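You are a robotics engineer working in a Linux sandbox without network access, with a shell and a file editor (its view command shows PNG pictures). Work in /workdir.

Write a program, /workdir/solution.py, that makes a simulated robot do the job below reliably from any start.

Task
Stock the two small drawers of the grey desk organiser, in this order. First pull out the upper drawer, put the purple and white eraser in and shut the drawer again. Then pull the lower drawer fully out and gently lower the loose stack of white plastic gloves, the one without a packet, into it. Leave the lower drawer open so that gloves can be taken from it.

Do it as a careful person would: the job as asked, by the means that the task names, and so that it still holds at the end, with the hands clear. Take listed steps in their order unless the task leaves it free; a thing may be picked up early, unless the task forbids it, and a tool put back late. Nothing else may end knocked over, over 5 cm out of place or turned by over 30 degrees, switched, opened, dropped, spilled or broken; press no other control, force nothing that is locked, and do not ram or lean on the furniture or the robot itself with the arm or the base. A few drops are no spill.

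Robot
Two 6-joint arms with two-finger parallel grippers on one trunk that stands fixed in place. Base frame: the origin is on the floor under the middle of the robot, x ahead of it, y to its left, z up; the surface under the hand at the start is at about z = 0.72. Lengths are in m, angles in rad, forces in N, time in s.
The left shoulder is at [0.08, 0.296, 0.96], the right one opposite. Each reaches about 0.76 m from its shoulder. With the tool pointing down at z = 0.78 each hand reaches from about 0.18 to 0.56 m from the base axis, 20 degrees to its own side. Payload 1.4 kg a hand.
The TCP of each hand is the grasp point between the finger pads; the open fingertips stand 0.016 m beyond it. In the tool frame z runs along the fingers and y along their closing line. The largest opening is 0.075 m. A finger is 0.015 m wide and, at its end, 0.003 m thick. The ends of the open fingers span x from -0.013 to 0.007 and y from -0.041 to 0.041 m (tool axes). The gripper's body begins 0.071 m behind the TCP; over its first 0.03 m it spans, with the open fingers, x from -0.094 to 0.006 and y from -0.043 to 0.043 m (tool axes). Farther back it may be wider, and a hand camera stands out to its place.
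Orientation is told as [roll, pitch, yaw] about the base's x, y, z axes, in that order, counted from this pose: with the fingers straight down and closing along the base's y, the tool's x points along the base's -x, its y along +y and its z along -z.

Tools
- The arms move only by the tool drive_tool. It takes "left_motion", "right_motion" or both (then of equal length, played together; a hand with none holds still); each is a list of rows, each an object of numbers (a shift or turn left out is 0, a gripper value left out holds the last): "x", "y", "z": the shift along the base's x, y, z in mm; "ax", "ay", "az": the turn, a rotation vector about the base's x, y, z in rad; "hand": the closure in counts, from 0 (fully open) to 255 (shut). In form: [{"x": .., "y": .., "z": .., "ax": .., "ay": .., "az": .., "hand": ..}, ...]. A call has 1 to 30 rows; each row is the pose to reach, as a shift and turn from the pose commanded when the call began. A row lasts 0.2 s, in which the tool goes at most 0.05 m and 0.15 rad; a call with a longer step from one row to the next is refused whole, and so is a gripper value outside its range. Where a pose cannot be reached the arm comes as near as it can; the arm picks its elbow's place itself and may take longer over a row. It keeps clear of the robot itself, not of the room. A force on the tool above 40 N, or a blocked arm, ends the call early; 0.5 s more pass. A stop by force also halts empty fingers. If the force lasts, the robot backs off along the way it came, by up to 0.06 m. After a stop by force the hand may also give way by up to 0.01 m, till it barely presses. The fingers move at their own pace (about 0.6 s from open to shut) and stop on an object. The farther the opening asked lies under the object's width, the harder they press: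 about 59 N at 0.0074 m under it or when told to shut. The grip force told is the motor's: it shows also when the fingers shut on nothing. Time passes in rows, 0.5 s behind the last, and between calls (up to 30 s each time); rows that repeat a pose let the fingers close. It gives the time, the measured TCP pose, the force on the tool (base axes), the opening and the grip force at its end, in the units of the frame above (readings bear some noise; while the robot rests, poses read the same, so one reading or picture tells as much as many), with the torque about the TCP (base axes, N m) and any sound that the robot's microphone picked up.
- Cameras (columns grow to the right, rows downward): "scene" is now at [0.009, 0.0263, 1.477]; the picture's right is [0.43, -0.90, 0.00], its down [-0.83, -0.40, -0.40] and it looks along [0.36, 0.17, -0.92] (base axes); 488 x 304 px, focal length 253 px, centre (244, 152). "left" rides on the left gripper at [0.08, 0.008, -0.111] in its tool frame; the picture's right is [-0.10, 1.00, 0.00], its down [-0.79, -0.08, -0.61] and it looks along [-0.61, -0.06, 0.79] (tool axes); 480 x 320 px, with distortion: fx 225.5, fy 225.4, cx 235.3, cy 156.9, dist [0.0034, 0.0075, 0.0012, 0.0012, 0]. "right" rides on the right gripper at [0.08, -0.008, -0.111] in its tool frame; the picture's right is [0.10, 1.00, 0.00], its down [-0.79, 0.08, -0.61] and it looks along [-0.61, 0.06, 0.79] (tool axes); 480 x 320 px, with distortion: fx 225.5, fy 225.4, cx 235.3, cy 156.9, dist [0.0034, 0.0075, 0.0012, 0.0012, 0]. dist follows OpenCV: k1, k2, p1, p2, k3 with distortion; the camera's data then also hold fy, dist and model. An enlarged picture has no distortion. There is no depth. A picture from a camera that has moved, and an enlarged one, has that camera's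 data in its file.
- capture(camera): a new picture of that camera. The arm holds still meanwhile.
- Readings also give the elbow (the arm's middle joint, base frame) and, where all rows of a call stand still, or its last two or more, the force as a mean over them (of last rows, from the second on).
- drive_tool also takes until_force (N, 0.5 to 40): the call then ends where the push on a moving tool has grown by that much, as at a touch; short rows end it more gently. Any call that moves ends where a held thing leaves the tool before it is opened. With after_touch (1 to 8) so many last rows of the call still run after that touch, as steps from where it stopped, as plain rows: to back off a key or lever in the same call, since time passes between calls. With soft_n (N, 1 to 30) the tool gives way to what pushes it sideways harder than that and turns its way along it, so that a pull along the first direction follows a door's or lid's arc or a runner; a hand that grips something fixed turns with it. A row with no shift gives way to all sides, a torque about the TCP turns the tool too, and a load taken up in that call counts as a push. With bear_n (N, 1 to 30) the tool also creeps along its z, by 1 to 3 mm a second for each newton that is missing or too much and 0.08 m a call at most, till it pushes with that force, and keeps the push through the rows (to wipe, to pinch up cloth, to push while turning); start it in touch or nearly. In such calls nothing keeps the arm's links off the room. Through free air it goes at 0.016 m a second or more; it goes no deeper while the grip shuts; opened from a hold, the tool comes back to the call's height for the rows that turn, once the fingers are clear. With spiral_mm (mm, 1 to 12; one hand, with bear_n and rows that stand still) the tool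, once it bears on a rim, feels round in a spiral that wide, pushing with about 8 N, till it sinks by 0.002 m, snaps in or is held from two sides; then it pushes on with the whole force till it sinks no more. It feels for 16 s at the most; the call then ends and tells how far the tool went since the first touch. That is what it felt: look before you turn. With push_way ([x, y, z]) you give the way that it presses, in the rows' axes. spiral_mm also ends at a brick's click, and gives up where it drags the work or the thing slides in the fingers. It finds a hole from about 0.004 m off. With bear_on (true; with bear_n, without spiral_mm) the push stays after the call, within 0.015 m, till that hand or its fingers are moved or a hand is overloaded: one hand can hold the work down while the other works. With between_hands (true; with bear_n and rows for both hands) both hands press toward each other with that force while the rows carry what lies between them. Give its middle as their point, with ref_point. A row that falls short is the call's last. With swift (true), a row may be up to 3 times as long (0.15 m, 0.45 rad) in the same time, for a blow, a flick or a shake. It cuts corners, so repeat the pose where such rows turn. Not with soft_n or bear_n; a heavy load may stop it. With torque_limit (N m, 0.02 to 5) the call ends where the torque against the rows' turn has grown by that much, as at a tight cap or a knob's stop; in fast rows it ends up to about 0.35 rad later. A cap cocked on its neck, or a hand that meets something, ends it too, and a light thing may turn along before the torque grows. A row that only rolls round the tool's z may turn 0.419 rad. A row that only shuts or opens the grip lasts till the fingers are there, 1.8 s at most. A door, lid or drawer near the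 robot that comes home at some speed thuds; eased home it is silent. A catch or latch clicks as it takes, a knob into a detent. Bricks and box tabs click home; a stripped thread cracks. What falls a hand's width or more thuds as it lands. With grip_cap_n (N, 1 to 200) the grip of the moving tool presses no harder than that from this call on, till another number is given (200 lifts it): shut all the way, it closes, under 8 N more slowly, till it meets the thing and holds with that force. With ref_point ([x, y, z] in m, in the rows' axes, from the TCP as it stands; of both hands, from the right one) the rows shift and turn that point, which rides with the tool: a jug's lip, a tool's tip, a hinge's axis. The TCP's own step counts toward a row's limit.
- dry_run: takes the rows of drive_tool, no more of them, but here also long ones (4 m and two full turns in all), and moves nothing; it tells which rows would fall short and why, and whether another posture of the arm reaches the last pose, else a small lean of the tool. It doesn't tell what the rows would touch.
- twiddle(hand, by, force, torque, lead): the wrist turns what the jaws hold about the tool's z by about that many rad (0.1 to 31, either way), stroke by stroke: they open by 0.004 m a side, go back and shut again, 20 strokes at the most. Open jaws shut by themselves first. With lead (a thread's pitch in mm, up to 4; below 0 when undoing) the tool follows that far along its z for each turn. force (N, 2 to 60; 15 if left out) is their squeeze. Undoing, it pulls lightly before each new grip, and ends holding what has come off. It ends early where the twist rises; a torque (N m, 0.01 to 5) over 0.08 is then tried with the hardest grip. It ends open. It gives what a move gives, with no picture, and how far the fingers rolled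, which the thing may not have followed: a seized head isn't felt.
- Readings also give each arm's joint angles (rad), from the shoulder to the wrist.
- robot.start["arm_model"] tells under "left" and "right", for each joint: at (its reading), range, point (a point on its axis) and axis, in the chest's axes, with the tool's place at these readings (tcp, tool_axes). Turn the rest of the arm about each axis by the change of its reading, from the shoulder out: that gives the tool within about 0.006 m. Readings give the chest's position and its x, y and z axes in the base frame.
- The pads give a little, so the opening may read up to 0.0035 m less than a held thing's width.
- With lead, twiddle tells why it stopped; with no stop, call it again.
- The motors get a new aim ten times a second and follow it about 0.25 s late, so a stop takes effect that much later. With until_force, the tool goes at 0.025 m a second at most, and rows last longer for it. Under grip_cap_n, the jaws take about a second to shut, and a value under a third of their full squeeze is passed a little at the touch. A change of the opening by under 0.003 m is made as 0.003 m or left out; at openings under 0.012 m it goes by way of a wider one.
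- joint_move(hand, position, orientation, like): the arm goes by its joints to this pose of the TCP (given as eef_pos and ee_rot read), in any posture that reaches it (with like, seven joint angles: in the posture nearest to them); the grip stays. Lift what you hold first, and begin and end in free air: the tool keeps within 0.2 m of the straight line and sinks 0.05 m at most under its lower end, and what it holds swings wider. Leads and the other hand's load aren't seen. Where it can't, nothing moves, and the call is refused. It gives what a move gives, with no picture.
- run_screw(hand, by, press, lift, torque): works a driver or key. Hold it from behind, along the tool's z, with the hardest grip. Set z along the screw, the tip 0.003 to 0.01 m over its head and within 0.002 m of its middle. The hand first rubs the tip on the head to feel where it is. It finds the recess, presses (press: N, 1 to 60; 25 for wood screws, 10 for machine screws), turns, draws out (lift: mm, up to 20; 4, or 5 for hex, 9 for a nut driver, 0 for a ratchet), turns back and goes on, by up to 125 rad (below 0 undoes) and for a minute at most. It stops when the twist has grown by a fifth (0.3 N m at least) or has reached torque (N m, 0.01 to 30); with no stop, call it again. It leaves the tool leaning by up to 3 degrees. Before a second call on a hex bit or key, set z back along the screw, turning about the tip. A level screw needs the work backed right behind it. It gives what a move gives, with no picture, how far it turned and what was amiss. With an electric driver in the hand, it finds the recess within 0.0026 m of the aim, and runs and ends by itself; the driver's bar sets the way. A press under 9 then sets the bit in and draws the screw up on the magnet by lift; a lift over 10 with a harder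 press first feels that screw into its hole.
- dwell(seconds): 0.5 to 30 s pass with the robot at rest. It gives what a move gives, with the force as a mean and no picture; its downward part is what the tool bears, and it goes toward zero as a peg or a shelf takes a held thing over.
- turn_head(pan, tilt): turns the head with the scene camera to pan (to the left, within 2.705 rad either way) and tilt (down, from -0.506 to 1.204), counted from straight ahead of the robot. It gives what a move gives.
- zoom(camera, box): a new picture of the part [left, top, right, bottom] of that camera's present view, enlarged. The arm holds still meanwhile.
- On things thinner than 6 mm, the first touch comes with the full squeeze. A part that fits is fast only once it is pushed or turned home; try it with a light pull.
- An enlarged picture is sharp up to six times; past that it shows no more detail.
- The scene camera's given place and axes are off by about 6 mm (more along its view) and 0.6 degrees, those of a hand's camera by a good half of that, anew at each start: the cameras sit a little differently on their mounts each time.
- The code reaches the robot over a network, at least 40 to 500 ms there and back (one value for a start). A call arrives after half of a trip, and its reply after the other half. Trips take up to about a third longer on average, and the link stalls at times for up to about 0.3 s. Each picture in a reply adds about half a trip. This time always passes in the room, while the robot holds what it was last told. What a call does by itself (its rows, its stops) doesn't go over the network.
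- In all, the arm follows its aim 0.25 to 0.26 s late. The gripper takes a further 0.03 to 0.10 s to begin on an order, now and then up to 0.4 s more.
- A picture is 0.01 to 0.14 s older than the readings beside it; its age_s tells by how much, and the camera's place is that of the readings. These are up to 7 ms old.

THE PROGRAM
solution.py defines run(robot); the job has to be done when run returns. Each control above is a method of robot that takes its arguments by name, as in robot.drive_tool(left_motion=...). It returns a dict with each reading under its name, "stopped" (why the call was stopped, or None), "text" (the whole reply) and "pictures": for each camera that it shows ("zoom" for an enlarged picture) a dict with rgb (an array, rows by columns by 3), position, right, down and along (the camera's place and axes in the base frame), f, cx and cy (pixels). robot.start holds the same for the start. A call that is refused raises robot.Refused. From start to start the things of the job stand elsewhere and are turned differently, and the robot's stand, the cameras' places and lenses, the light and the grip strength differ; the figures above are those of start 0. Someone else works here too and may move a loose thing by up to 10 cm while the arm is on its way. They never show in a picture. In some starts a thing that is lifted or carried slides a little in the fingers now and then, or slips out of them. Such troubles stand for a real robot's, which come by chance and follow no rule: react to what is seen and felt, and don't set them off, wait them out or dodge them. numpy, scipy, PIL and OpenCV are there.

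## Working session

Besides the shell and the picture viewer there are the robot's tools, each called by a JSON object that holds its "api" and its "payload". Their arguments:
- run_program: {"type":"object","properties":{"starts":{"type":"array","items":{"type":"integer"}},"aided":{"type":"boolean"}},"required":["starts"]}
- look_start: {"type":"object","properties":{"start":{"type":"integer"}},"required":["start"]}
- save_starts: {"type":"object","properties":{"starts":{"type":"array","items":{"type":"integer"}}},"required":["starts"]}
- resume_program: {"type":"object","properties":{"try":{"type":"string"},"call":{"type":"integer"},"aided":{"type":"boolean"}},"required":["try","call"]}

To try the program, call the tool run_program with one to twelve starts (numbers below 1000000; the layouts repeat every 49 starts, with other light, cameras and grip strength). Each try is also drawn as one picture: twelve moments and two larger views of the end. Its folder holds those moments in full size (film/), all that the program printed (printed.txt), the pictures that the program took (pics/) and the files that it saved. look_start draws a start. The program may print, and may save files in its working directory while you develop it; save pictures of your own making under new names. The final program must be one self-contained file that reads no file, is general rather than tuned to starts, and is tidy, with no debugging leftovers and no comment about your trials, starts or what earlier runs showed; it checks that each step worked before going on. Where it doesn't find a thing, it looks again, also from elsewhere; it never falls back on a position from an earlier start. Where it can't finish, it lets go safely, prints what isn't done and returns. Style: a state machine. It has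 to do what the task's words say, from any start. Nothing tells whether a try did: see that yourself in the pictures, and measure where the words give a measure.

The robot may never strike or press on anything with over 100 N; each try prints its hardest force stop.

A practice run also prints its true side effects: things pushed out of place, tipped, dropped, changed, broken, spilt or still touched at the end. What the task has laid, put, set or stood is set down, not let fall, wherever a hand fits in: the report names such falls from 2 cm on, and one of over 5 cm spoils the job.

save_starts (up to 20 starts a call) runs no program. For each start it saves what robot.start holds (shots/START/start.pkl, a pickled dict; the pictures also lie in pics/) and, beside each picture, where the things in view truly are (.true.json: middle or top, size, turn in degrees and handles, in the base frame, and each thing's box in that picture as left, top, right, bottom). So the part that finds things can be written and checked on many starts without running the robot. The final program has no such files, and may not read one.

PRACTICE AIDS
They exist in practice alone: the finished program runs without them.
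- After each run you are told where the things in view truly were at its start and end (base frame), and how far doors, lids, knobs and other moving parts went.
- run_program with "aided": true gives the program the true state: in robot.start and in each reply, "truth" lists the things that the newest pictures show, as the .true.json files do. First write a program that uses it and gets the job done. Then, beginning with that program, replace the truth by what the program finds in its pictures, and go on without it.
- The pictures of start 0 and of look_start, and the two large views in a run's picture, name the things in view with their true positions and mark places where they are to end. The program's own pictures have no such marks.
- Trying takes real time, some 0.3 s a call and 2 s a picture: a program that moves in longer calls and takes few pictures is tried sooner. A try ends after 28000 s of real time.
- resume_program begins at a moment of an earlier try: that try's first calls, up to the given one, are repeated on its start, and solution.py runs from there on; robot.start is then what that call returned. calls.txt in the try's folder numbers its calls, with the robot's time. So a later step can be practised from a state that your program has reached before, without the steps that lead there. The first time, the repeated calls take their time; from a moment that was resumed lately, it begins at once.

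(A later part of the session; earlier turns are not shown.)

```bash
cd /workdir && ls -la . src dev runs | head -100 && cat src/a_geom.py src/b_models.py
```

```text
.:
total 44
drwxr-xr-x  9 agent agent 4096 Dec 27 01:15 .
drwxr-xr-x 22 root  root  4096 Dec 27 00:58 ..
drwxr-xr-x  2 agent agent 4096 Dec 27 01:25 dev
drwxr-xr-x  2 agent agent 4096 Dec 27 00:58 pics
drwxr-xr-x 12 agent agent 4096 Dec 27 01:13 runs
drwxr-xr-x 51 agent agent 4096 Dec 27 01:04 shots
-rw-r--r--  1 agent agent 4648 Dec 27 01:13 solution.py
drwxr-xr-x  2 agent agent 4096 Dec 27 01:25 src
drwxr-xr-x  3 agent agent 4096 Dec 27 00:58 start0
drwxr-xr-x  2 agent agent 4096 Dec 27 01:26 tmp

dev:
total 88
drwxr-xr-x 2 agent agent 4096 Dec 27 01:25 .
drwxr-xr-x 9 agent agent 4096 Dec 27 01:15 ..
-rw-r--r-- 1 agent agent 1825 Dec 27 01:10 an1.py
-rw-r--r-- 1 agent agent  648 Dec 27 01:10 an2.py
-rw-r--r-- 1 agent agent 1757 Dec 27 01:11 an3.py
-rw-r--r-- 1 agent agent 2270 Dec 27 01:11 an4.py
-rw-r--r-- 1 agent agent 1892 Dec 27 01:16 cal1.py
-rw-r--r-- 1 agent agent 3267 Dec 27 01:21 cal2.py
-rw-r--r-- 1 agent agent  797 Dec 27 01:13 dat.py
-rw-r--r-- 1 agent agent  584 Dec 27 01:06 e1.py
-rw-r--r-- 1 agent agent 1269 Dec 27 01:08 e2.py
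-rw-r--r-- 1 agent agent 1425 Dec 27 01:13 e3.py
-rw-r--r-- 1 agent agent 1828 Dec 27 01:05 kin.py
-rw-r--r-- 1 agent agent 3223 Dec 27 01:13 lib0.py
-rw-r--r-- 1 agent agent  596 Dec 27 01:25 mods.py
-rw-r--r-- 1 agent agent  683 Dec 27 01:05 mont.py
-rw-r--r-- 1 agent agent  846 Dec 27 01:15 t1.py
-rw-r--r-- 1 agent agent 1439 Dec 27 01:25 t2.py
-rw-r--r-- 1 agent agent  570 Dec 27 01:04 tab.py
-rw-r--r-- 1 agent agent 9562 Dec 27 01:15 vis.py

runs:
total 48
drwxr-xr-x 12 agent agent 4096 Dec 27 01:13 .
drwxr-xr-x  9 agent agent 4096 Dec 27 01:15 ..
drwxr-xr-x  3 agent agent 4096 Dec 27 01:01 002_start1
drwxr-xr-x  4 agent agent 4096 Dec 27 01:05 005_start0
drwxr-xr-x  4 agent agent 4096 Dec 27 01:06 006_start0
drwxr-xr-x  4 agent agent 4096 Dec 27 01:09 007_start0
drwxr-xr-x  4 agent agent 4096 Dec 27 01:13 008_start0
drwxr-xr-x  4 agent agent 4096 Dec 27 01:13 008_start11
drwxr-xr-x  4 agent agent 4096 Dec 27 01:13 008_start12
drwxr-xr-x  4 agent agent 4096 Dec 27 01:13 008_start15
drwxr-xr-x  4 agent agent 4096 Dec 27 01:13 008_start4
drwxr-xr-x  4 agent agent 4096 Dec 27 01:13 008_start9

src:
total 36
drwxr-xr-x 2 agent agent  4096 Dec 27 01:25 .
drwxr-xr-x 9 agent agent  4096 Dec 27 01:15 ..
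-rw-r--r-- 1 agent agent  1952 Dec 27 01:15 a_geom.py
-rw-r--r-- 1 agent agent  4576 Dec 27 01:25 b_models.py
-rw-r--r-- 1 agent agent 10931 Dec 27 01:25 c_vision.py
-rw-r--r-- 1 agent agent  2633 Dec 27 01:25 d_chain.py
"""Stocks the two small drawers of the desk organiser with the left hand.

The job runs as a state machine (class Job). The arm's readings are some millimetres and degrees
off, so the hand is steered by pictures: models of the organiser, the eraser and the fingers are
drawn and aligned with what the cameras show. Lengths are in metres, angles in radians.
"""
from collections import namedtuple
from dataclasses import dataclass, replace

import cv2
import numpy as np
from scipy.optimize import least_squares
from scipy.spatial.transform import Rotation

# ---------------------------------------------------------------------------------------------
# Poses (4 x 4 matrices)
# ---------------------------------------------------------------------------------------------

MM = 0.001
DEG = np.pi / 180
X, Y, Z = np.eye(3)
TOOL_DOWN = np.diag([-1.0, 1.0, -1.0])


def rot(vector):
    return Rotation.from_rotvec(vector).as_matrix()


def rotvec(matrix):
    return Rotation.from_matrix(matrix).as_rotvec()


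def pose(position=(0, 0, 0), axes=None):
    result = np.eye(4)
    result[:3, 3] = position
    if axes is not None:
        result[:3, :3] = axes
    return result


def inverse(frame):
    return pose(-frame[:3, :3].T @ frame[:3, 3], frame[:3, :3].T)


def apply(frame, points):
    return np.asarray(points, float) @ frame[:3, :3].T + frame[:3, 3]


def shifted(frame, shift):
    return pose(frame[:3, 3] + shift, frame[:3, :3])


def between(start, end):
    """The shift and the turn (a rotation vector) that lead from one pose to another."""
    return np.r_[end[:3, 3] - start[:3, 3], rotvec(end[:3, :3] @ start[:3, :3].T)]


def moved(frame, change):
    return pose(frame[:3, 3] + change[:3], rot(change[3:]) @ frame[:3, :3])


def heading(frame):
    return np.arctan2(frame[1, 0], frame[0, 0])


def flat_pose(x, y, z, yaw):
    return pose((x, y, z), rot(Z * yaw))


def norm(vector):
    return float(np.linalg.norm(vector))


# ---------------------------------------------------------------------------------------------
# Shapes of the organiser and of the hand
#
# The organiser's frame has its origin on the table, at the front of the drawers and in their
# middle; x runs into the organiser and z up. Boxes are (x0, x1, y0, y1, z0, z1, tone), in mm.
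# ---------------------------------------------------------------------------------------------

Face = namedtuple("Face", "corners normal shade part")
TABLE, BEYOND, HAND, BODY, UPPER, LOWER = range(6)

TABLE_Z = 0.72
STROKE = 145 * MM
DRAWER_RISE = {LOWER: 0.0, UPPER: 50.7 * MM}
DRAWER_FACE_X = -1 * MM
DRAWER_INNER_Y = 46 * MM
DRAWER_FLOOR_Z = 8 * MM
DRAWER_RIM_Z = 50.6 * MM
LIP_X, LIP_Z = -7 * MM, 49.1 * MM

BODY_BOXES = [
    (0, 184, 52.2, 55, 0, 112.3, 1.0),              # walls of the drawer column
    (0, 184, -54.6, -51.8, 0, 112.3, 1.0),
    (181.2, 184, -231, 55, 0, 112.3, 1.0),          # back wall
    (0.4, 3.2, -51.8, 52.2, 103.3, 112.3, 1.0),     # rail, roof, shelf and base of the column
    (3.2, 181.2, -51.8, 52.2, 103.3, 105.8, 1.0),
    (3.5, 181.2, -51.8, 52.2, 53.2, 55.8, 0.5),
    (0.4, 181.2, -51.8, 52.2, 0, 5.4, 0.8),
    (4, 181.2, -51.8, 52.2, 5.4, 103.3, 0.3),       # the dark inside
    (0.7, 3.3, -228.2, -54.6, 0, 43.5, 1.0),        # walls and floor of the open bins
    (61.5, 63.7, -228.2, -54.6, 0, 49.3, 1.0),
    (116.5, 118.7, -228.2, -54.6, 0, 77.7, 1.0),
    (3.3, 181.2, -228.2, -54.6, 0, 5.4, 0.4),
]
BIN_END_WALL = [(0, 0), (184, 0), (184, 112.3), (10, 43.5), (0, 43.5)]
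DRAWER_BOXES = [
    (-7, -0.9, -48.9, 48.9, 47.8, 50.6, 1.2),       # lip
    (-0.9, 1.4, -48.2, 48.2, 6.1, 50.6, 1.0),       # front, sides and floor
    (1.4, 175, -48.2, -46, 6.1, 50.6, 1.0),
    (1.4, 175, 46, 48.2, 6.1, 50.6, 1.0),
    (1.4, 175, -46, 46, 6.1, 8, 0.7),
]

# Sections of a finger in the tool frame, in mm: z, x0, x1 and y0, y1 beyond half the opening.
FINGER_SECTIONS = [(16, -7.5, 5.4, -0.1, 2.5), (-10.4, -34.4, 4.9, 1.0, 7.6),
                   (-35, -66, 4, 0.7, 18.6), (-50, -94, 4, 0.7, 28), (-71, -94, 4, 0.7, 28)]
TIP = np.array([-1.0, 0.0, 16.0]) * MM
MAX_OPENING = 75 * MM


def loft(first, second, part, tone):
    """The faces of the convex solid that joins two polygons."""
    first, second = np.array(first, float) * MM, np.array(second, float) * MM
    middle = (first.mean(0) + second.mean(0)) / 2
    sides = [np.array([first[i - 1], first[i], second[i], second[i - 1]]) for i in range(len(first))]
    faces = []
    for corners in [first, second] + sides:
        normal = np.cross(corners, np.roll(corners, -1, 0)).sum(0)
        normal /= norm(normal)
        if normal @ (corners.mean(0) - middle) < 0:
            corners, normal = corners[::-1], -normal
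        light = 1.0 if part == HAND else 0.72 + 0.28 * normal[2] + 0.1 * abs(normal[0])
        faces.append(Face(corners, normal, tone * light, part))
    return faces


def rectangle(x0, x1, y0, y1, z):
    return [(x0, y0, z), (x1, y0, z), (x1, y1, z), (x0, y1, z)]


def box_faces(boxes, part):
    return [face for *plan, z0, z1, tone in boxes
            for face in loft(rectangle(*plan, z0), rectangle(*plan, z1), part, tone)]


def placed(faces, frame):
    return [face._replace(corners=apply(frame, face.corners), normal=frame[:3, :3] @ face.normal)
            for face in faces]


BODY_FACES = box_faces(BODY_BOXES, BODY) + loft(
    [(x, -231, z) for x, z in BIN_END_WALL], [(x, -228.2, z) for x, z in BIN_END_WALL], BODY, 1.0)
DRAWER_FACES = {drawer: box_faces(DRAWER_BOXES, drawer) for drawer in (UPPER, LOWER)}


def drawer_frame(drawer, out):
    return pose((-out, 0, DRAWER_RISE[drawer]))


def organiser_faces(outs):
    """The organiser with each drawer drawn out by outs[drawer]."""
    return BODY_FACES + [face for drawer, out in outs.items()
                         for face in placed(DRAWER_FACES[drawer], drawer_frame(drawer, out))]


def finger_faces(opening, margin=0.0):
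    half, faces = opening / 2 / MM, []
    for side in (1, -1):
        rings = [rectangle(x0 - margin, x1 + margin, side * (half + y0 - margin),
                           side * (half + y1 + margin), z + margin)
                 for z, x0, x1, y0, y1 in FINGER_SECTIONS]
        for first, second in zip(rings, rings[1:]):
            faces += loft(first, second, HAND, 0.17)
    return faces


def hand_faces(opening):
    """What the hand hides from its own camera."""
    half = max(47, opening / 2 / MM + 30)
    return finger_faces(opening, 1.0) + box_faces([(-94, 8, -half, half, -100, -62, 0.17)], HAND)
```

```bash
cd /workdir && cat src/c_vision.py src/d_chain.py
```

```text
# ---------------------------------------------------------------------------------------------
# Drawing the shapes and aligning them with pictures
# ---------------------------------------------------------------------------------------------

@dataclass
class View:
    """A picture without distortion; the axes of its pose are right, down and along the view."""
    rgb: np.ndarray
    pose: np.ndarray
    f: float
    cx: float
    cy: float

    @classmethod
    def of(cls, picture):
        axes = np.array([picture["right"], picture["down"], picture["along"]]).T
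        return cls(picture["rgb"], pose(picture["position"], rot(rotvec(axes))),
                   picture["f"], picture["cx"], picture["cy"])

    def at(self, camera):
        return replace(self, pose=camera)

    def scaled(self, factor):
        rgb = cv2.resize(self.rgb, None, fx=factor, fy=factor, interpolation=cv2.INTER_AREA)
        return View(rgb, self.pose, self.f * factor, self.cx * factor, self.cy * factor)

    def project(self, points):
        local = apply(inverse(self.pose), points)
        return local[..., :2] / np.maximum(local[..., 2:], MM) * self.f + (self.cx, self.cy)

    def rays(self, pixels):
        plane = (np.asarray(pixels, float) - (self.cx, self.cy)) / self.f
        return np.concatenate([plane, np.ones_like(plane[..., :1])], -1) @ self.pose[:3, :3].T

    def at_height(self, pixels, z):
        """Where the pixels' rays meet the level z."""
        rays = self.rays(pixels)
        return self.pose[:3, 3] + rays * (z - self.pose[2, 3]) / np.minimum(rays[..., 2:], -0.02)


Drawing = namedtuple("Drawing", "shade nearness part")
Fit = namedtuple("Fit", "camera outs score")


def draw(faces, view, fine=2, table=True):
    """Draws faces as the view would show them: brightness, inverse depth and part, by pixel."""
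    height, width = view.rgb.shape[:2]
    u = (((np.arange(width * fine) + 0.5) / fine - view.cx) / view.f).astype(np.float32)
    v = (((np.arange(height * fine) + 0.5) / fine - view.cy) / view.f).astype(np.float32)
    axes, origin = view.pose[:3, :3], view.pose[:3, 3]

    def ramp(normal, a, b):
        normal = normal.astype(np.float32)
        return normal[0] * a[None, :] + (normal[1] * b + normal[2])[:, None]

    nearness = np.zeros((len(v), len(u)), np.float32)
    part = np.full(nearness.shape, BEYOND, np.uint8)
    shade = np.full(nearness.shape, 0.3 if table else 0.8, np.float32)
    if table:
        nearness = np.maximum(ramp(-axes[2] / origin[2], u, v), 0)
        part[(nearness > 0) & (ramp(axes[0], u, v) < nearness * (0.2 - origin[0]))] = TABLE
    for face in faces:
        distance = face.normal @ (face.corners[0] - origin)
        if distance > -1e-6:
            continue
        corners = (face.corners - origin) @ axes
        columns, rows = slice(None), slice(None)
        if corners[:, 2].min() > 5 * MM:
            plane = corners[:, :2] / corners[:, 2:]
            columns = slice(*np.searchsorted(u, [plane[:, 0].min(), plane[:, 0].max()]))
            rows = slice(*np.searchsorted(v, [plane[:, 1].min(), plane[:, 1].max()]))
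        a, b = u[columns], v[rows]
        near = ramp(face.normal @ axes / distance, a, b)
        inside = near > nearness[rows, columns]
        for side in np.cross(corners, np.roll(corners, -1, 0)).astype(np.float32):
            inside &= (side[0] * a)[None, :] <= -(side[1] * b + side[2])[:, None]
        np.copyto(nearness[rows, columns], near, where=inside)
        shade[rows, columns][inside] = face.shade
        part[rows, columns][inside] = face.part
    return Drawing(cv2.resize(shade, (width, height), interpolation=cv2.INTER_AREA),
                   nearness[::fine, ::fine].copy(), part[::fine, ::fine].copy())


def blur(image, sigma):
    return cv2.GaussianBlur(image, (0, 0), sigma)


def grown(image, radius):
    kernel = cv2.getStructuringElement(cv2.MORPH_ELLIPSE, (2 * radius + 1, 2 * radius + 1))
    if image.dtype == bool:
        return cv2.dilate(image.astype(np.uint8), kernel) > 0
    return cv2.dilate(image, kernel)


def slope(image):
    return np.stack([cv2.Sobel(image, -1, 1, 0, ksize=1), cv2.Sobel(image, -1, 0, 1, ksize=1)], -1) / 2


def edge_field(level, sigma):
    """Brightness gradients, evened out so that faint and strong edges count alike."""
    gradient = slope(blur(level, sigma)) * (2.5 * sigma)
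    return gradient / np.sqrt(blur((gradient ** 2).sum(2), 2 * sigma) + 0.03 ** 2)[..., None]


def seen_edges(view, sigma):
    grey = view.rgb.astype(np.float32).mean(2)
    return edge_field(np.log(grey + 0.15 * np.percentile(grey, 90) + 3), sigma)


def drawn_edges(drawing, sigma):
    return edge_field(np.log(drawing.shade + 0.12), sigma)


class Comparison:
    """How the edges of a drawing lie to those of a picture, and how they move with the camera."""

    def __init__(self, view, seen, drawing, sigma, hidden):
        drawn, radius = drawn_edges(drawing, sigma), int(2 * sigma + 1)
        power = (drawn ** 2).sum(2)
        agreement = blur((drawn * seen).sum(2), 2 * sigma) / np.sqrt(
            (blur(power, 2 * sigma) + 0.02) * (blur((seen ** 2).sum(2), 2 * sigma) + 0.02))
        used = ~grown(hidden, radius + 1) & (blur(power, sigma) > 0.15)
        used[:radius] = used[-radius:] = used[:, :radius] = used[:, -radius:] = False
        self.pixels = rows, columns = np.nonzero(used)
        a, b = (columns + 0.5 - view.cx) / view.f, (rows + 0.5 - view.cy) / view.f
        near, zero = grown(drawing.nearness, radius)[self.pixels], np.zeros(len(a))
        flow = view.f * np.stack([np.stack([-near, zero, a * near, a * b, -1 - a * a, b], 1),
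                                  np.stack([zero, -near, b * near, 1 + b * b, -a * b, -a], 1)], 1)
        self.jacobian = -slope((drawn + seen) / 2)[self.pixels] @ flow
        self.residual = (seen - drawn)[self.pixels]
        self.agreement = agreement[self.pixels]
        self.weight = np.clip(self.agreement, 0, 1) ** 2 / (4 * sigma ** 2)
        self.score = float(self.agreement.sum() / max(len(a), 200))
        self.near, self.radius = near, radius

    def owned_by(self, part, drawing):
        """Which of the used pixels lie at an edge of that part."""
        own = np.where(drawing.part == part, drawing.nearness, 0)
        return grown(own, self.radius)[self.pixels] >= self.near

    def step(self, jacobian, offset, spread):
        """The change that fits best, for unknowns that are offset from a guess of that spread."""
        weighted = (jacobian * self.weight[:, None, None]).reshape(-1, len(spread)).T
        prior = np.asarray(spread, float) ** -2
        return 1.3 * np.linalg.solve(weighted @ jacobian.reshape(-1, len(spread)) + np.diag(prior),
                                     weighted @ self.residual.ravel() - prior * offset)


def stepped(camera, step):
    return camera @ pose(step[:3], rot(step[3:6]))


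def offset_from(guess, camera):
    return between(np.eye(4), inverse(guess) @ camera)


# Scale of the picture, blur in pixels and number of steps, from rough to fine.
ROUGH_TO_FINE = ((0.25, 1.5, 6), (0.5, 1.5, 5), (1, 1.5, 4), (1, 0.9, 4))


def align_organiser(view, outs, hand=(), loose=(), levels=ROUGH_TO_FINE, spread=(0.01, 0.04)):
    """Refines the view's pose in the organiser's frame, and how far the loose drawers are out.

    hand holds the faces, in the camera's frame, that travel with the camera and hide the view.
    """
    camera, outs = view.pose, dict(outs)
    spreads = [spread[0]] * 3 + [spread[1]] * 3 + [0.02] * len(loose)
    for factor, sigma, count in levels:
        small = view.scaled(factor)
        seen = seen_edges(small, sigma)
        for _ in range(count):
            drawing = draw(organiser_faces(outs) + placed(hand, camera), small.at(camera))
            match = Comparison(small, seen, drawing, np.hypot(sigma, 0.6 * factor),
                               np.isin(drawing.part, (HAND, BEYOND)))
            slide = match.jacobian[..., :3] @ camera[0, :3]
            slides = [slide * match.owned_by(drawer, drawing)[:, None] for drawer in loose]
            step = match.step(np.dstack([match.jacobian] + slides),
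                              np.r_[offset_from(view.pose, camera), np.zeros(len(loose))], spreads)
            camera = stepped(camera, step)
            for drawer, change in zip(loose, step[6:]):
                outs[drawer] = float(np.clip(outs[drawer] + change, -3 * MM, STROKE + 5 * MM))
            if np.abs(np.r_[step[:3], step[3:6] * 0.15, step[6:]]).max() < 0.04 * MM / factor:
                break
    return Fit(camera, outs, match.score)


def aim_at_organiser(view, outs, hand=(), reach=0.14, rolls=(-4 * DEG, 0, 4 * DEG)):
    """Turns the view's pose, by up to reach, so that the organiser lies roughly where it is seen."""
    distance = norm(view.pose[:3, 3] - (0.05, -0.05, 0.05))
    small = view.scaled(min(1.0, max(90, 330 * distance) / view.f))
    margin = int(reach * small.f)
    covered = grown(draw(placed(hand, view.pose), small, 1).part == HAND, 2)
    seen = seen_edges(small, 1.2) * ~covered[..., None]
    seen = cv2.copyMakeBorder(seen, margin, margin, margin, margin, cv2.BORDER_CONSTANT)
    best = (-np.inf, view.pose)
    for roll in rolls:
        camera = view.pose @ pose(axes=rot(Z * roll))
        drawing = draw(organiser_faces(outs), small.at(camera))
        rows, columns = np.nonzero(drawing.part >= BODY)
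        if len(rows) < 50:
            continue
        drawn = drawn_edges(drawing, 1.2) * ~grown(drawing.part == BEYOND, 2)[..., None]
        _, peak, _, (x, y) = cv2.minMaxLoc(cv2.matchTemplate(seen, drawn, cv2.TM_CCORR))
        peak /= (drawn ** 2).sum() + 50
        if peak > best[0]:
            drawn_ray = np.array([columns.mean() - small.cx, rows.mean() - small.cy, small.f])
            seen_ray = drawn_ray + (x - margin, y - margin, 0)
            turn = np.cross(seen_ray, drawn_ray) / norm(seen_ray) / norm(drawn_ray)
            best = (peak, camera @ pose(axes=rot(turn)))
    return best


def align_fingers(view, opening):
    """Refines the pose of a hand's camera in the tool frame by the outline of the fingers."""
    faces, camera = finger_faces(opening), view.pose
    for factor, sigma, count in ((0.125, 2, 6), (0.25, 2, 6), (0.5, 2, 6), (1, 2, 5), (1, 1.2, 5)):
        small = view.scaled(factor)
        seen = seen_edges(small, sigma)
        for _ in range(count):
            drawing = draw(faces, small.at(camera), table=False)
            hidden = np.zeros(drawing.part.shape, bool)
            hidden[max(0, int(small.at(camera).project(-35 * MM * Z)[1])):] = True
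            match = Comparison(small, seen, drawing, np.hypot(sigma, 0.6 * factor), hidden)
            camera = stepped(camera, match.step(match.jacobian, offset_from(view.pose, camera),
                                                [0.005, 0.005, 0.01, 0.001, 0.001, 0.002]))
    return Fit(camera, {}, match.score)


# ---------------------------------------------------------------------------------------------
# The arm
# ---------------------------------------------------------------------------------------------

class Chain:
    """The kinematics of an arm's six turning joints."""

    def __init__(self, model, chest):
        self.joints = [i for i, (low, high) in enumerate(model["range"]) if high > low]
        self.home = np.array(model["at"])[self.joints]
        self.low, self.high = np.array(model["range"])[self.joints].T
        self.points = apply(chest, model["point"])[self.joints]
        axes = np.array(model["axis"])[self.joints] @ chest[:3, :3].T
        self.axes = axes / np.linalg.norm(axes, axis=1, keepdims=True)
        self.crosses = [np.cross(np.eye(3), axis) for axis in self.axes]
        self.tool = chest @ pose(model["tcp"], rot(rotvec(np.array(model["tool_axes"]).T)))

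    def unfold(self, angles):
        """The tool's pose, and a point on each joint's axis and that axis."""
        frame, points, axes = np.eye(4), [], []
        for angle, point, axis, cross in zip(angles - self.home, self.points, self.axes, self.crosses):
            points.append(apply(frame, point))
            axes.append(frame[:3, :3] @ axis)
            turn = np.eye(3) + np.sin(angle) * cross + (1 - np.cos(angle)) * cross @ cross
            frame = frame @ pose(point - turn @ point, turn)
        return frame @ self.tool, np.array(points), np.array(axes)

    def forward(self, angles):
        return self.unfold(angles)[0]

    def jacobian(self, angles):
        tool, points, axes = self.unfold(angles)
        return tool, np.vstack([np.cross(axes, tool[:3, 3] - points).T, axes.T])

    def solve(self, target, seed, margin=0.02):
        """The joint angles that come nearest to the target, and by how much they miss it."""
        angles, weights = np.array(seed, float), np.array([1, 1, 1, 0.15, 0.15, 0.15])
        for _ in range(40):
            tool, jacobian = self.jacobian(angles)
            error, jacobian = between(tool, target) * weights, jacobian * weights[:, None]
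            if norm(error) < 2e-5:
                break
            step = np.linalg.solve(jacobian.T @ jacobian + (1e-6 + 0.3 * error @ error) * np.eye(6),
                                   jacobian.T @ error)
            angles = np.clip(angles + step / max(1, norm(step) / 0.5), self.low + margin, self.high - margin)
        return angles, norm(error)


def read_pose(reading, side):
    turn = Rotation.from_euler("xyz", reading[side + "_ee_rot"]).as_matrix()
    return pose(reading[side + "_eef_pos"], turn @ TOOL_DOWN)
```

```bash
cd /workdir && cat dev/mods.py dev/dat.py dev/lib0.py dev/e3.py dev/t2.py; cat dev/tab.py
```

```text
import glob,sys,pickle,time
sys.path.insert(0,'/workdir/dev')
for _f in sorted(glob.glob('/workdir/src/*.py')): exec(compile(open(_f).read(),_f,'exec'))
from dat import load,sheet
np.set_printoptions(precision=2,suppress=True,linewidth=170)
def overlay(view,faces,k=2,table=True):
    im=cv2.resize(np.clip(view.rgb*(200/np.percentile(view.rgb,99)),0,255).astype(np.uint8),None,fx=k,fy=k,interpolation=cv2.INTER_CUBIC)
    big=View(im,view.pose,view.f*k,view.cx*k,view.cy*k)
    im[cv2.Canny((np.clip(draw(faces,big,1,table).shade,0,1.25)*200).astype(np.uint8),15,25)>0]=(255,60,0)
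    return im
import pickle,numpy as np,cv2
def load(run):
    return {e.get('tag',i):e for i,e in enumerate(pickle.load(open(f'/workdir/runs/{run}/log.pkl','rb')))}
def sheet(ims,out,cols,scale=1.0,labels=None):
    ims=[np.dstack([i]*3) if i.ndim==2 else i for i in ims]
    ims=[cv2.resize(np.clip(i,0,255).astype(np.uint8),None,fx=scale,fy=scale,interpolation=cv2.INTER_AREA if scale<1 else cv2.INTER_CUBIC) for i in ims]
    h=max(i.shape[0] for i in ims);w=max(i.shape[1] for i in ims)
    W=np.zeros((h*((len(ims)+cols-1)//cols),w*cols,3),np.uint8)
    for k,i in enumerate(ims):
        i=np.ascontiguousarray(i)
        if labels: cv2.putText(i,str(labels[k]),(3,12),0,0.4,(255,255,0),1)
        W[h*(k//cols):h*(k//cols)+i.shape[0],w*(k%cols):w*(k%cols)+i.shape[1]]=i
    cv2.imwrite(out,W[...,::-1])
import numpy as np, pickle
from scipy.spatial.transform import Rotation as Rot
np.set_printoptions(precision=4,suppress=True,linewidth=160)
R0=np.diag([-1.,1.,-1.])
def rpy2R(r): return Rot.from_euler('xyz',r).as_matrix()@R0
def R2rpy(R): return Rot.from_matrix(R@R0.T).as_euler('xyz')
def rv(v): return Rot.from_rotvec(v).as_matrix()
def Rx(d): return rv([np.radians(d),0,0])
def Ry(d): return rv([0,np.radians(d),0])
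def Rz(d): return rv([0,0,np.radians(d)])
def proj(p,P):
    d=np.array(P)-p['position']; z=d@p['along']
    return p['cx']+p['f']*(d@p['right'])/z, p['cy']+p['f']*(d@p['down'])/z
class Bot:
    def __init__(s,robot):
        s.r=robot; s.last=robot.start; s.n=0; s.log=[]
        s.cmd={h:s.pose(h) for h in ('left','right')}
    def pose(s,h='left'):
        return np.array(s.last[h+'_eef_pos']),rpy2R(s.last[h+'_ee_rot'])
    def show(s,h='left',tag=''):
        l=s.last
        print(tag,'t',l['time'],'p',l[h+'_eef_pos'],'cmd',s.cmd[h][0],'rerr',np.round(np.degrees(Rot.from_matrix(s.pose(h)[1]@s.cmd[h][1].T).as_rotvec()),1),'F',l[h+'_wrist_force'],'w',l[h+'_width'],l[h+'_grip_force'],'q',l[h+'_joint angles'],'stop',l['stopped'],
          {k:v for k,v in l.items() if not k.startswith(('left_','right_','chest','head','text','truth','pictures','time','stopped','left j','right j','arm_model'))},[(t['name'][:5],t['now']) for t in l.get('truth',[]) if 'now' in t])
    def goto(s,p,R=None,h='left',hand=None,step=0.03,astep=0.1,hold=0,tag='',**kw):
        p0,Ra=s.cmd[h]; p=np.array(p,float)
        R=Ra if R is None else R
        w=Rot.from_matrix(R@Ra.T).as_rotvec(); d=p-p0
        n=int(max(1,np.ceil(np.linalg.norm(d)/step),np.ceil(np.linalg.norm(w)/astep)))
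        k=0
        while k<n:
            m=min(30-hold,n-k)
            rows=[]
            for i in list(range(1,m+1))+[m]*hold:
                r=dict(zip(('x','y','z','ax','ay','az'),map(float,np.r_[d*i/n*1000,w*i/n])))
                if hand is not None: r['hand']=hand
                rows.append(r)
            s.last=s.r.drive_tool(**{h+'_motion':rows},**kw)
            k+=m
            if s.last['stopped']:
                s.cmd[h]=s.pose(h); s.show(h,tag); return False
        s.cmd[h]=(p,R); s.show(h,tag); return True
    def grip(s,v,h='left',n=1,**kw):
        s.last=s.r.drive_tool(**{h+'_motion':[{'hand':v}]*n},**kw); s.show(h,'grip')
    def keep(s,r,key):
        p=r['pictures'][key]
        s.log.append(dict(pic=p,state={k:v for k,v in s.last.items() if k not in('pictures','truth')},truth=r.get('truth')))
        pickle.dump(s.log,open('log.pkl','wb'))
        return p
    def cap(s,c): 
        s.pic=getattr(s,'pic',{}); s.pic[c]=s.keep(s.r.capture(camera=c),c); return s.pic[c]
    def zoom(s,c,P,w):
        p=s.pic[c]; u,v=proj(p,P); H,W=p['rgb'].shape[:2]; hh=w*H/W
        u=np.clip(u,w,W-w);v=np.clip(v,hh,H-hh)
        return s.keep(s.r.zoom(camera=c,box=[int(u-w),int(v-hh),int(u+w),int(v+hh)]),'zoom')
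    def truth(s,name):
        for t in s.last['truth']:
            if t['name'].startswith(name): return t
    def box(s,c,box):
        return s.keep(s.r.zoom(camera=c,box=[int(v) for v in box]),'zoom')
    def tag(s,t): s.log[-1]['tag']=t; pickle.dump(s.log,open('log.pkl','wb'))
def run(robot):
    b=Bot(robot); b.show=lambda *a:None
    pickle.dump({k:v for k,v in robot.start.items()},open('start.pkl','wb'))
    H=np.array(b.truth('upper')['handles'][0])
    b.goto([0.27,-0.28,1.01],R0,h='right',step=0.045)
    b.goto([0.2,0.55,1.02],Rz(55)@R0,step=0.045)
    b.last=robot.turn_head(pan=0.35,tilt=1.0); print(b.last['pictures'].keys())
    b.cap('scene'); b.tag('survey')
    b.zoom('scene',[0.5,0.22,0.72],140); b.tag('survey_z')
    b.zoom('scene',H+[0.07,-0.08,-0.04],75); b.tag('org_z')
    b.goto(H+[-0.15,0,0.13],Ry(-35)@R0,step=0.045)
    b.cap('left'); b.tag('over')
    b.box('left',[120,60,360,220]); b.tag('over_z')
    R=Ry(-70)@Rz(-90)@R0
    tip=lambda d,z:H+[-d,0,z]-0.016*R[:,2]
    b.goto(tip(0.05,0.03),Ry(10)@R)
    b.goto(tip(0.05,0),R)
    b.cap('left'); b.tag('U50'); b.box('left',[120,60,360,220]); b.tag('U50_z')
    b.goto(tip(0.02,0),R,hand=190)
    b.box('left',[0,0,480,320]); b.tag('U20'); b.box('left',[90,20,390,220]); b.tag('U20_z')
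    b.goto(tip(0.02,-0.051),R)
    b.box('left',[0,0,480,320]); b.tag('L20'); b.box('left',[90,20,390,220]); b.tag('L20_z')
    b.goto(tip(0.07,0.03),Ry(10)@R)
    for i,(d,R) in enumerate([([-0.13,0,0.03],Ry(-20)@R0),([-0.1,0.08,0.03],Ry(-25)@Rz(-45)@R0),([-0.15,-0.15,0.0],Ry(-25)@R0),([-0.25,0.05,0.0],R0),([-0.15,0,0.03],Ry(-30)@Rz(-90)@R0)]):
        b.goto(H+d,R,hand=0,step=0.045); b.box('left',[0,0,480,320]); b.tag('V%d'%i)
from mods import *
out=[]
for s in (0,4,9,11,12,15):
    L=load(f'008_start{s}'); st=pickle.load(open(f'/workdir/runs/008_start{s}/start.pkl','rb'))
    E0=inverse(read_pose(st,'left'))@View.of(st['pictures']['left']).pose
    ch=Chain(st['arm_model']['left'],pose(st['chest position']))
    for tag in ('U20_z','L20_z','over_z'):
        f=align_fingers(View.of(L[tag]['pic']).at(E0),L[tag]['state']['left_width']); d=offset_from(E0,f.camera)
        print(s,tag,'eye %.2f'%f.score,d/MM,'tip',apply(inverse(f.camera),TIP)/MM)
    eye=f.camera
    for tag in ('over_z','U50_z','U20','U20_z','L20','L20_z','V0','V1','V2','V4'):
        e=L[tag]; v=View.of(e['pic']); H=[t for t in e['truth'] if t['name'].startswith('upper')][0]
        O=pose(np.array(H['centre'])+[-0.087,0,-0.069]); tool=v.pose@inverse(E0)
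        hand=placed(hand_faces(e['state']['left_width']),inverse(eye)); outs={UPPER:0,LOWER:0}
        v=v.at(inverse(O)@tool@eye); t0=time.time()
        pk,c=aim_at_organiser(v,outs,hand)
        f=align_organiser(v.at(c),outs,hand)
        true=O@f.camera@inverse(eye); d=between(tool,true)
        q=ch.solve(tool,np.array(e['state']['left_joint angles'])[ch.joints])[0]; qt=ch.solve(true,q,-1)[0]
        print(s,tag.ljust(8),'%.2f %.2f'%(pk,f.score),d[:3]*1000,d[3:]/DEG,'dq',np.round((qt-q)*1000),'%.1fs'%(time.time()-t0))
        out.append((s,tag,f.score,q,tool,true))
pickle.dump(out,open('/workdir/tmp/errs.pkl','wb'))
import json,pickle,numpy as np
for s in range(49):
    T={}
    for c in ['scene','left','right']:
        for t in json.load(open(f'shots/{s}/pics/000_{c}.true.json'))['things']: T.setdefault(t['name'],t)
    d=pickle.load(open(f'shots/{s}/start.pkl','rb'))
    u=T['upper organiser drawer'];e=T.get('eraser');g=T['loose stack of plastic gloves'];
    h=np.array(u['handles'][0])
    print(s,'H',h[:2],u['axis'][:2],'E',e and (e['centre'][:2],np.round(np.array(e['centre'])-h,3)[:2].tolist(),e['yaw']),'G',np.round(np.array(g['centre'])-h,3)[:2],d['right_eef_pos'][1])
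```

```bash
cd /workdir && python3 dev/tab.py; cat shots/0/pics/000_scene.true.json | head -c 3500
```

```text
0 H [0.554 0.188] [-1.0, 0.0] E ([0.382, 0.304], [-0.172, 0.116], 136.0) G [-0.151 -0.209] -0.2975
1 H [0.554 0.188] [-1.0, 0.0] E ([0.441, 0.406], [-0.113, 0.218], 25.0) G [-0.151 -0.209] -0.2978
2 H [0.604 0.188] [-1.0, 0.0] E ([0.454, 0.311], [-0.15, 0.123], 24.0) G [-0.151 -0.209] -0.0322
3 H [0.604 0.238] [-1.0, 0.0] E ([0.489, 0.5], [-0.115, 0.262], -8.0) G [-0.151 -0.209] -0.2973
4 H [0.554 0.238] [-1.0, 0.0] E ([0.526, 0.51], [-0.028, 0.272], 23.0) G [-0.151 -0.209] -0.303
5 H [0.604 0.188] [-1.0, 0.0] E ([0.459, 0.4], [-0.145, 0.212], -137.0) G [-0.151 -0.209] -0.0339
6 H [0.604 0.238] [-1.0, 0.0] E ([0.536, 0.391], [-0.068, 0.153], 152.0) G [-0.151 -0.209] -0.3003
7 H [0.554 0.138] [-1.0, 0.0] E ([0.616, 0.443], [0.062, 0.305], 172.0) G [-0.151 -0.209] -0.0454
8 H [0.554 0.138] [-1.0, 0.0] E ([0.318, 0.208], [-0.236, 0.07], -160.0) G [-0.151 -0.209] -0.0355
9 H [0.604 0.138] [-1.0, 0.0] E ([0.673, 0.246], [0.069, 0.108], -62.0) G [-0.151 -0.209] -0.0244
10 H [0.604 0.238] [-1.0, 0.0] E ([0.378, 0.22], [-0.226, -0.018], 56.0) G [-0.151 -0.209] -0.3024
11 H [0.654 0.238] [-1.0, 0.0] E ([0.478, 0.378], [-0.176, 0.14], -42.0) G [-0.151 -0.209] -0.0301
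12 H [0.554 0.188] [-1.0, 0.0] E ([0.286, 0.239], [-0.268, 0.051], -123.0) G [-0.151 -0.209] -0.3032
13 H [0.554 0.238] [-1.0, 0.0] E ([0.457, 0.438], [-0.097, 0.2], -58.0) G [-0.151 -0.209] -0.3015
14 H [0.554 0.188] [-1.0, 0.0] E ([0.456, 0.432], [-0.098, 0.244], -81.0) G [-0.151 -0.209] -0.3027
15 H [0.654 0.138] [-1.0, 0.0] E ([0.364, 0.418], [-0.29, 0.28], 50.0) G [-0.151 -0.209] -0.0418
16 H [0.654 0.138] [-1.0, 0.0] E ([0.547, 0.222], [-0.107, 0.084], -17.0) G [-0.151 -0.209] -0.0631
17 H [0.554 0.188] [-1.0, 0.0] E ([0.264, 0.456], [-0.29, 0.268], 41.0) G [-0.151 -0.209] -0.3025
18 H [0.604 0.138] [-1.0, 0.0] E ([0.624, 0.392], [0.02, 0.254], -42.0) G [-0.151 -0.209] -0.016
19 H [0.554 0.188] [-1.0, 0.0] E ([0.338, 0.367], [-0.216, 0.179], 68.0) G [-0.151 -0.209] -0.3023
20 H [0.554 0.188] [-1.0, 0.0] E ([0.31, 0.327], [-0.244, 0.139], 46.0) G [-0.151 -0.209] -0.3023
21 H [0.604 0.188] [-1.0, 0.0] E None G [-0.151 -0.209] -0.2974
22 H [0.604 0.188] [-1.0, 0.0] E ([0.348, 0.255], [-0.256, 0.067], -114.0) G [-0.151 -0.209] -0.0262
23 H [0.554 0.138] [-1.0, 0.0] E ([0.41, 0.386], [-0.144, 0.248], 113.0) G [-0.151 -0.209] -0.298
24 H [0.554 0.238] [-1.0, 0.0] E ([0.267, 0.207], [-0.287, -0.031], -97.0) G [-0.151 -0.209] -0.2978
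25 H [0.604 0.188] [-1.0, 0.0] E ([0.298, 0.251], [-0.306, 0.063], -104.0) G [-0.151 -0.209] -0.0452
26 H [0.554 0.188] [-1.0, 0.0] E ([0.523, 0.276], [-0.031, 0.088], 162.0) G [-0.151 -0.209] -0.2976
27 H [0.554 0.188] [-1.0, 0.0] E ([0.276, 0.482], [-0.278, 0.294], 38.0) G [-0.151 -0.209] -0.2978
28 H [0.654 0.138] [-1.0, 0.0] E ([0.473, 0.118], [-0.181, -0.02], 72.0) G [-0.151 -0.209] -0.0575
29 H [0.604 0.188] [-1.0, 0.0] E ([0.285, 0.281], [-0.319, 0.093], 175.0) G [-0.151 -0.209] -0.043
30 H [0.604 0.138] [-1.0, 0.0] E ([0.512, 0.282], [-0.092, 0.144], -9.0) G [-0.151 -0.209] -0.0238
31 H [0.654 0.238] [-1.0, 0.0] E ([0.402, 0.445], [-0.252, 0.207], -69.0) G [-0.151 -0.209] -0.2976
32 H [0.654 0.188] [-1.0, 0.0] E ([0.376, 0.251], [-0.278, 0.063], 28.0) G [-0.151 -0.209] -0.298
33 H [0.654 0.238] [-1.0, 0.0] E ([0.309, 0.338], [-0.345, 0.1], 59.0) G [-0.151 -0.209] -0.3025
34 H [0.554 0.188] [-1.0, 0.0] E ([0.227, 0.461], [-0.327, 0.273], -35.0) G [-0.151 -0.209] -0.3005
35 H [0.604 0.138] [-1.0, 0.0] E ([0.407, 0.255], [-0.197, 0.117], -21.0) G [-0.151 -0.209] -0.033
36 H [0.654 0.188] [-1.0, 0.0] E ([0.444, 0.258], [-0.21, 0.07], -8.0) G [-0.151 -0.209] -0.026
37 H [0.654 0.238] [-1.0, 0.0] E ([0.408, 0.538], [-0.246, 0.3], -21.0) G [-0.151 -0.209] -0.3028
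38 H [0.604 0.238] [-1.0, 0.0] E ([0.491, 0.384], [-0.113, 0.146], 116.0) G [-0.151 -0.209] -0.3019
39 H [0.604 0.238] [-1.0, 0.0] E ([0.445, 0.453], [-0.159, 0.215], -54.0) G [-0.151 -0.209] -0.3025
40 H [0.654 0.138] [-1.0, 0.0] E ([0.565, 0.383], [-0.089, 0.245], 2.0) G [-0.151 -0.209] -0.0237
41 H [0.604 0.188] [-1.0, 0.0] E ([0.242, 0.346], [-0.362, 0.158], -110.0) G [-0.151 -0.209] -0.2978
42 H [0.604 0.188] [-1.0, 0.0] E ([0.407, 0.496], [-0.197, 0.308], -23.0) G [-0.151 -0.209] -0.297
43 H [0.654 0.238] [-1.0, 0.0] E ([0.542, 0.474], [-0.112, 0.236], 151.0) G [-0.151 -0.209] -0.2973
44 H [0.604 0.188] [-1.0, 0.0] E ([0.445, 0.306], [-0.159, 0.118], 94.0) G [-0.151 -0.209] -0.0203
45 H [0.654 0.238] [-1.0, 0.0] E ([0.494, 0.301], [-0.16, 0.063], -75.0) G [-0.151 -0.209] -0.2978
46 H [0.604 0.238] [-1.0, 0.0] E ([0.466, 0.375], [-0.138, 0.137], -122.0) G [-0.151 -0.209] -0.3019
47 H [0.604 0.188] [-1.0, 0.0] E ([0.487, 0.376], [-0.117, 0.188], -23.0) G [-0.151 -0.209] -0.2981
48 H [0.604 0.238] [-1.0, 0.0] E ([0.489, 0.376], [-0.115, 0.138], 24.0) G [-0.151 -0.209] -0.3028
{"time_s": 0.0, "things": [{"name": "upper organiser drawer", "centre": [0.645, 0.188, 0.789], "handles": [[0.554, 0.188, 0.82]], "moves": "slides", "axis": [-1.0, 0.0, 0.0], "now": 0.0, "shut_open": [0.0, 0.145], "box": [257, 72, 286, 90]}, {"name": "eraser", "centre": [0.382, 0.304, 0.726], "size": [0.062, 0.022, 0.012], "yaw": 136.0, "tilt": 0, "foot_top_z": [0.72, 0.732], "box": [209, 116, 228, 127]}, {"name": "lower organiser drawer", "centre": [0.645, 0.188, 0.739], "handles": [[0.554, 0.188, 0.769]], "moves": "slides", "axis": [-1.0, 0.0, 0.0], "now": 0.0, "shut_open": [0.0, 0.145], "box": [256, 81, 284, 99]}, {"name": "loose stack of plastic gloves", "centre": [0.403, -0.021, 0.723], "corners":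 [[0.469, -0.08, 0.723], [0.459, 0.059, 0.723], [0.328, 0.039, 0.722], [0.336, -0.078, 0.722]], "top_z": 0.726, "own_corners": [[0.336, -0.078, 0.722], [0.469, -0.08, 0.723], [0.459, 0.059, 0.723], [0.328, 0.039, 0.722]], "lies_open": 1.0, "box": [284, 130, 334, 178]}, {"name": "lower drawer", "top": [0.646, 0.188, 0.728], "size": [0.092, 0.172], "yaw": -90.0}, {"name": "pen", "centre": [0.588, -0.415, 0.725], "size": [0.142, 0.012, 0.01], "yaw": -84.0, "tilt": 0, "foot_top_z": [0.72, 0.73]}, {"name": "pen", "centre": [0.618, -0.41, 0.725], "size": [0.142, 0.012, 0.01], "yaw": -94.0, "tilt": 0, "foot_top_z": [0.72, 0.73]}, {"name": "marker pen", "centre": [0.653, -0.42, 0.729], "size": [0.135, 0.02, 0.018], "yaw": -87.0, "tilt": 0, "foot_top_z": [0.72, 0.738]}, {"name": "glue stick", "centre": [0.7, -0.372, 0.768], "size": [0.025, 0.024, 0.097], "yaw": -70.0, "tilt": 0, "foot_top_z": [0.72, 0.817], "box": [433, 102, 460, 121]}, {"name": "antiseptic tube", "centre": [0.75, -0.455, 0.776], "size": [0.04, 0.026, 0.112], "yaw": -120.0, "tilt": 0, "foot_top_z": [0.72, 0.832], "box": [458, 100, 478, 121]}, {"name": "lid", "centre": [0.81, -0.445, 0.81], "size": [0.044, 0.044, 0.018], "yaw": -130.0, "tilt": 0, "foot_top_z": [0.801, 0.819], "box": [473, 81, 487, 94]}]}
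```

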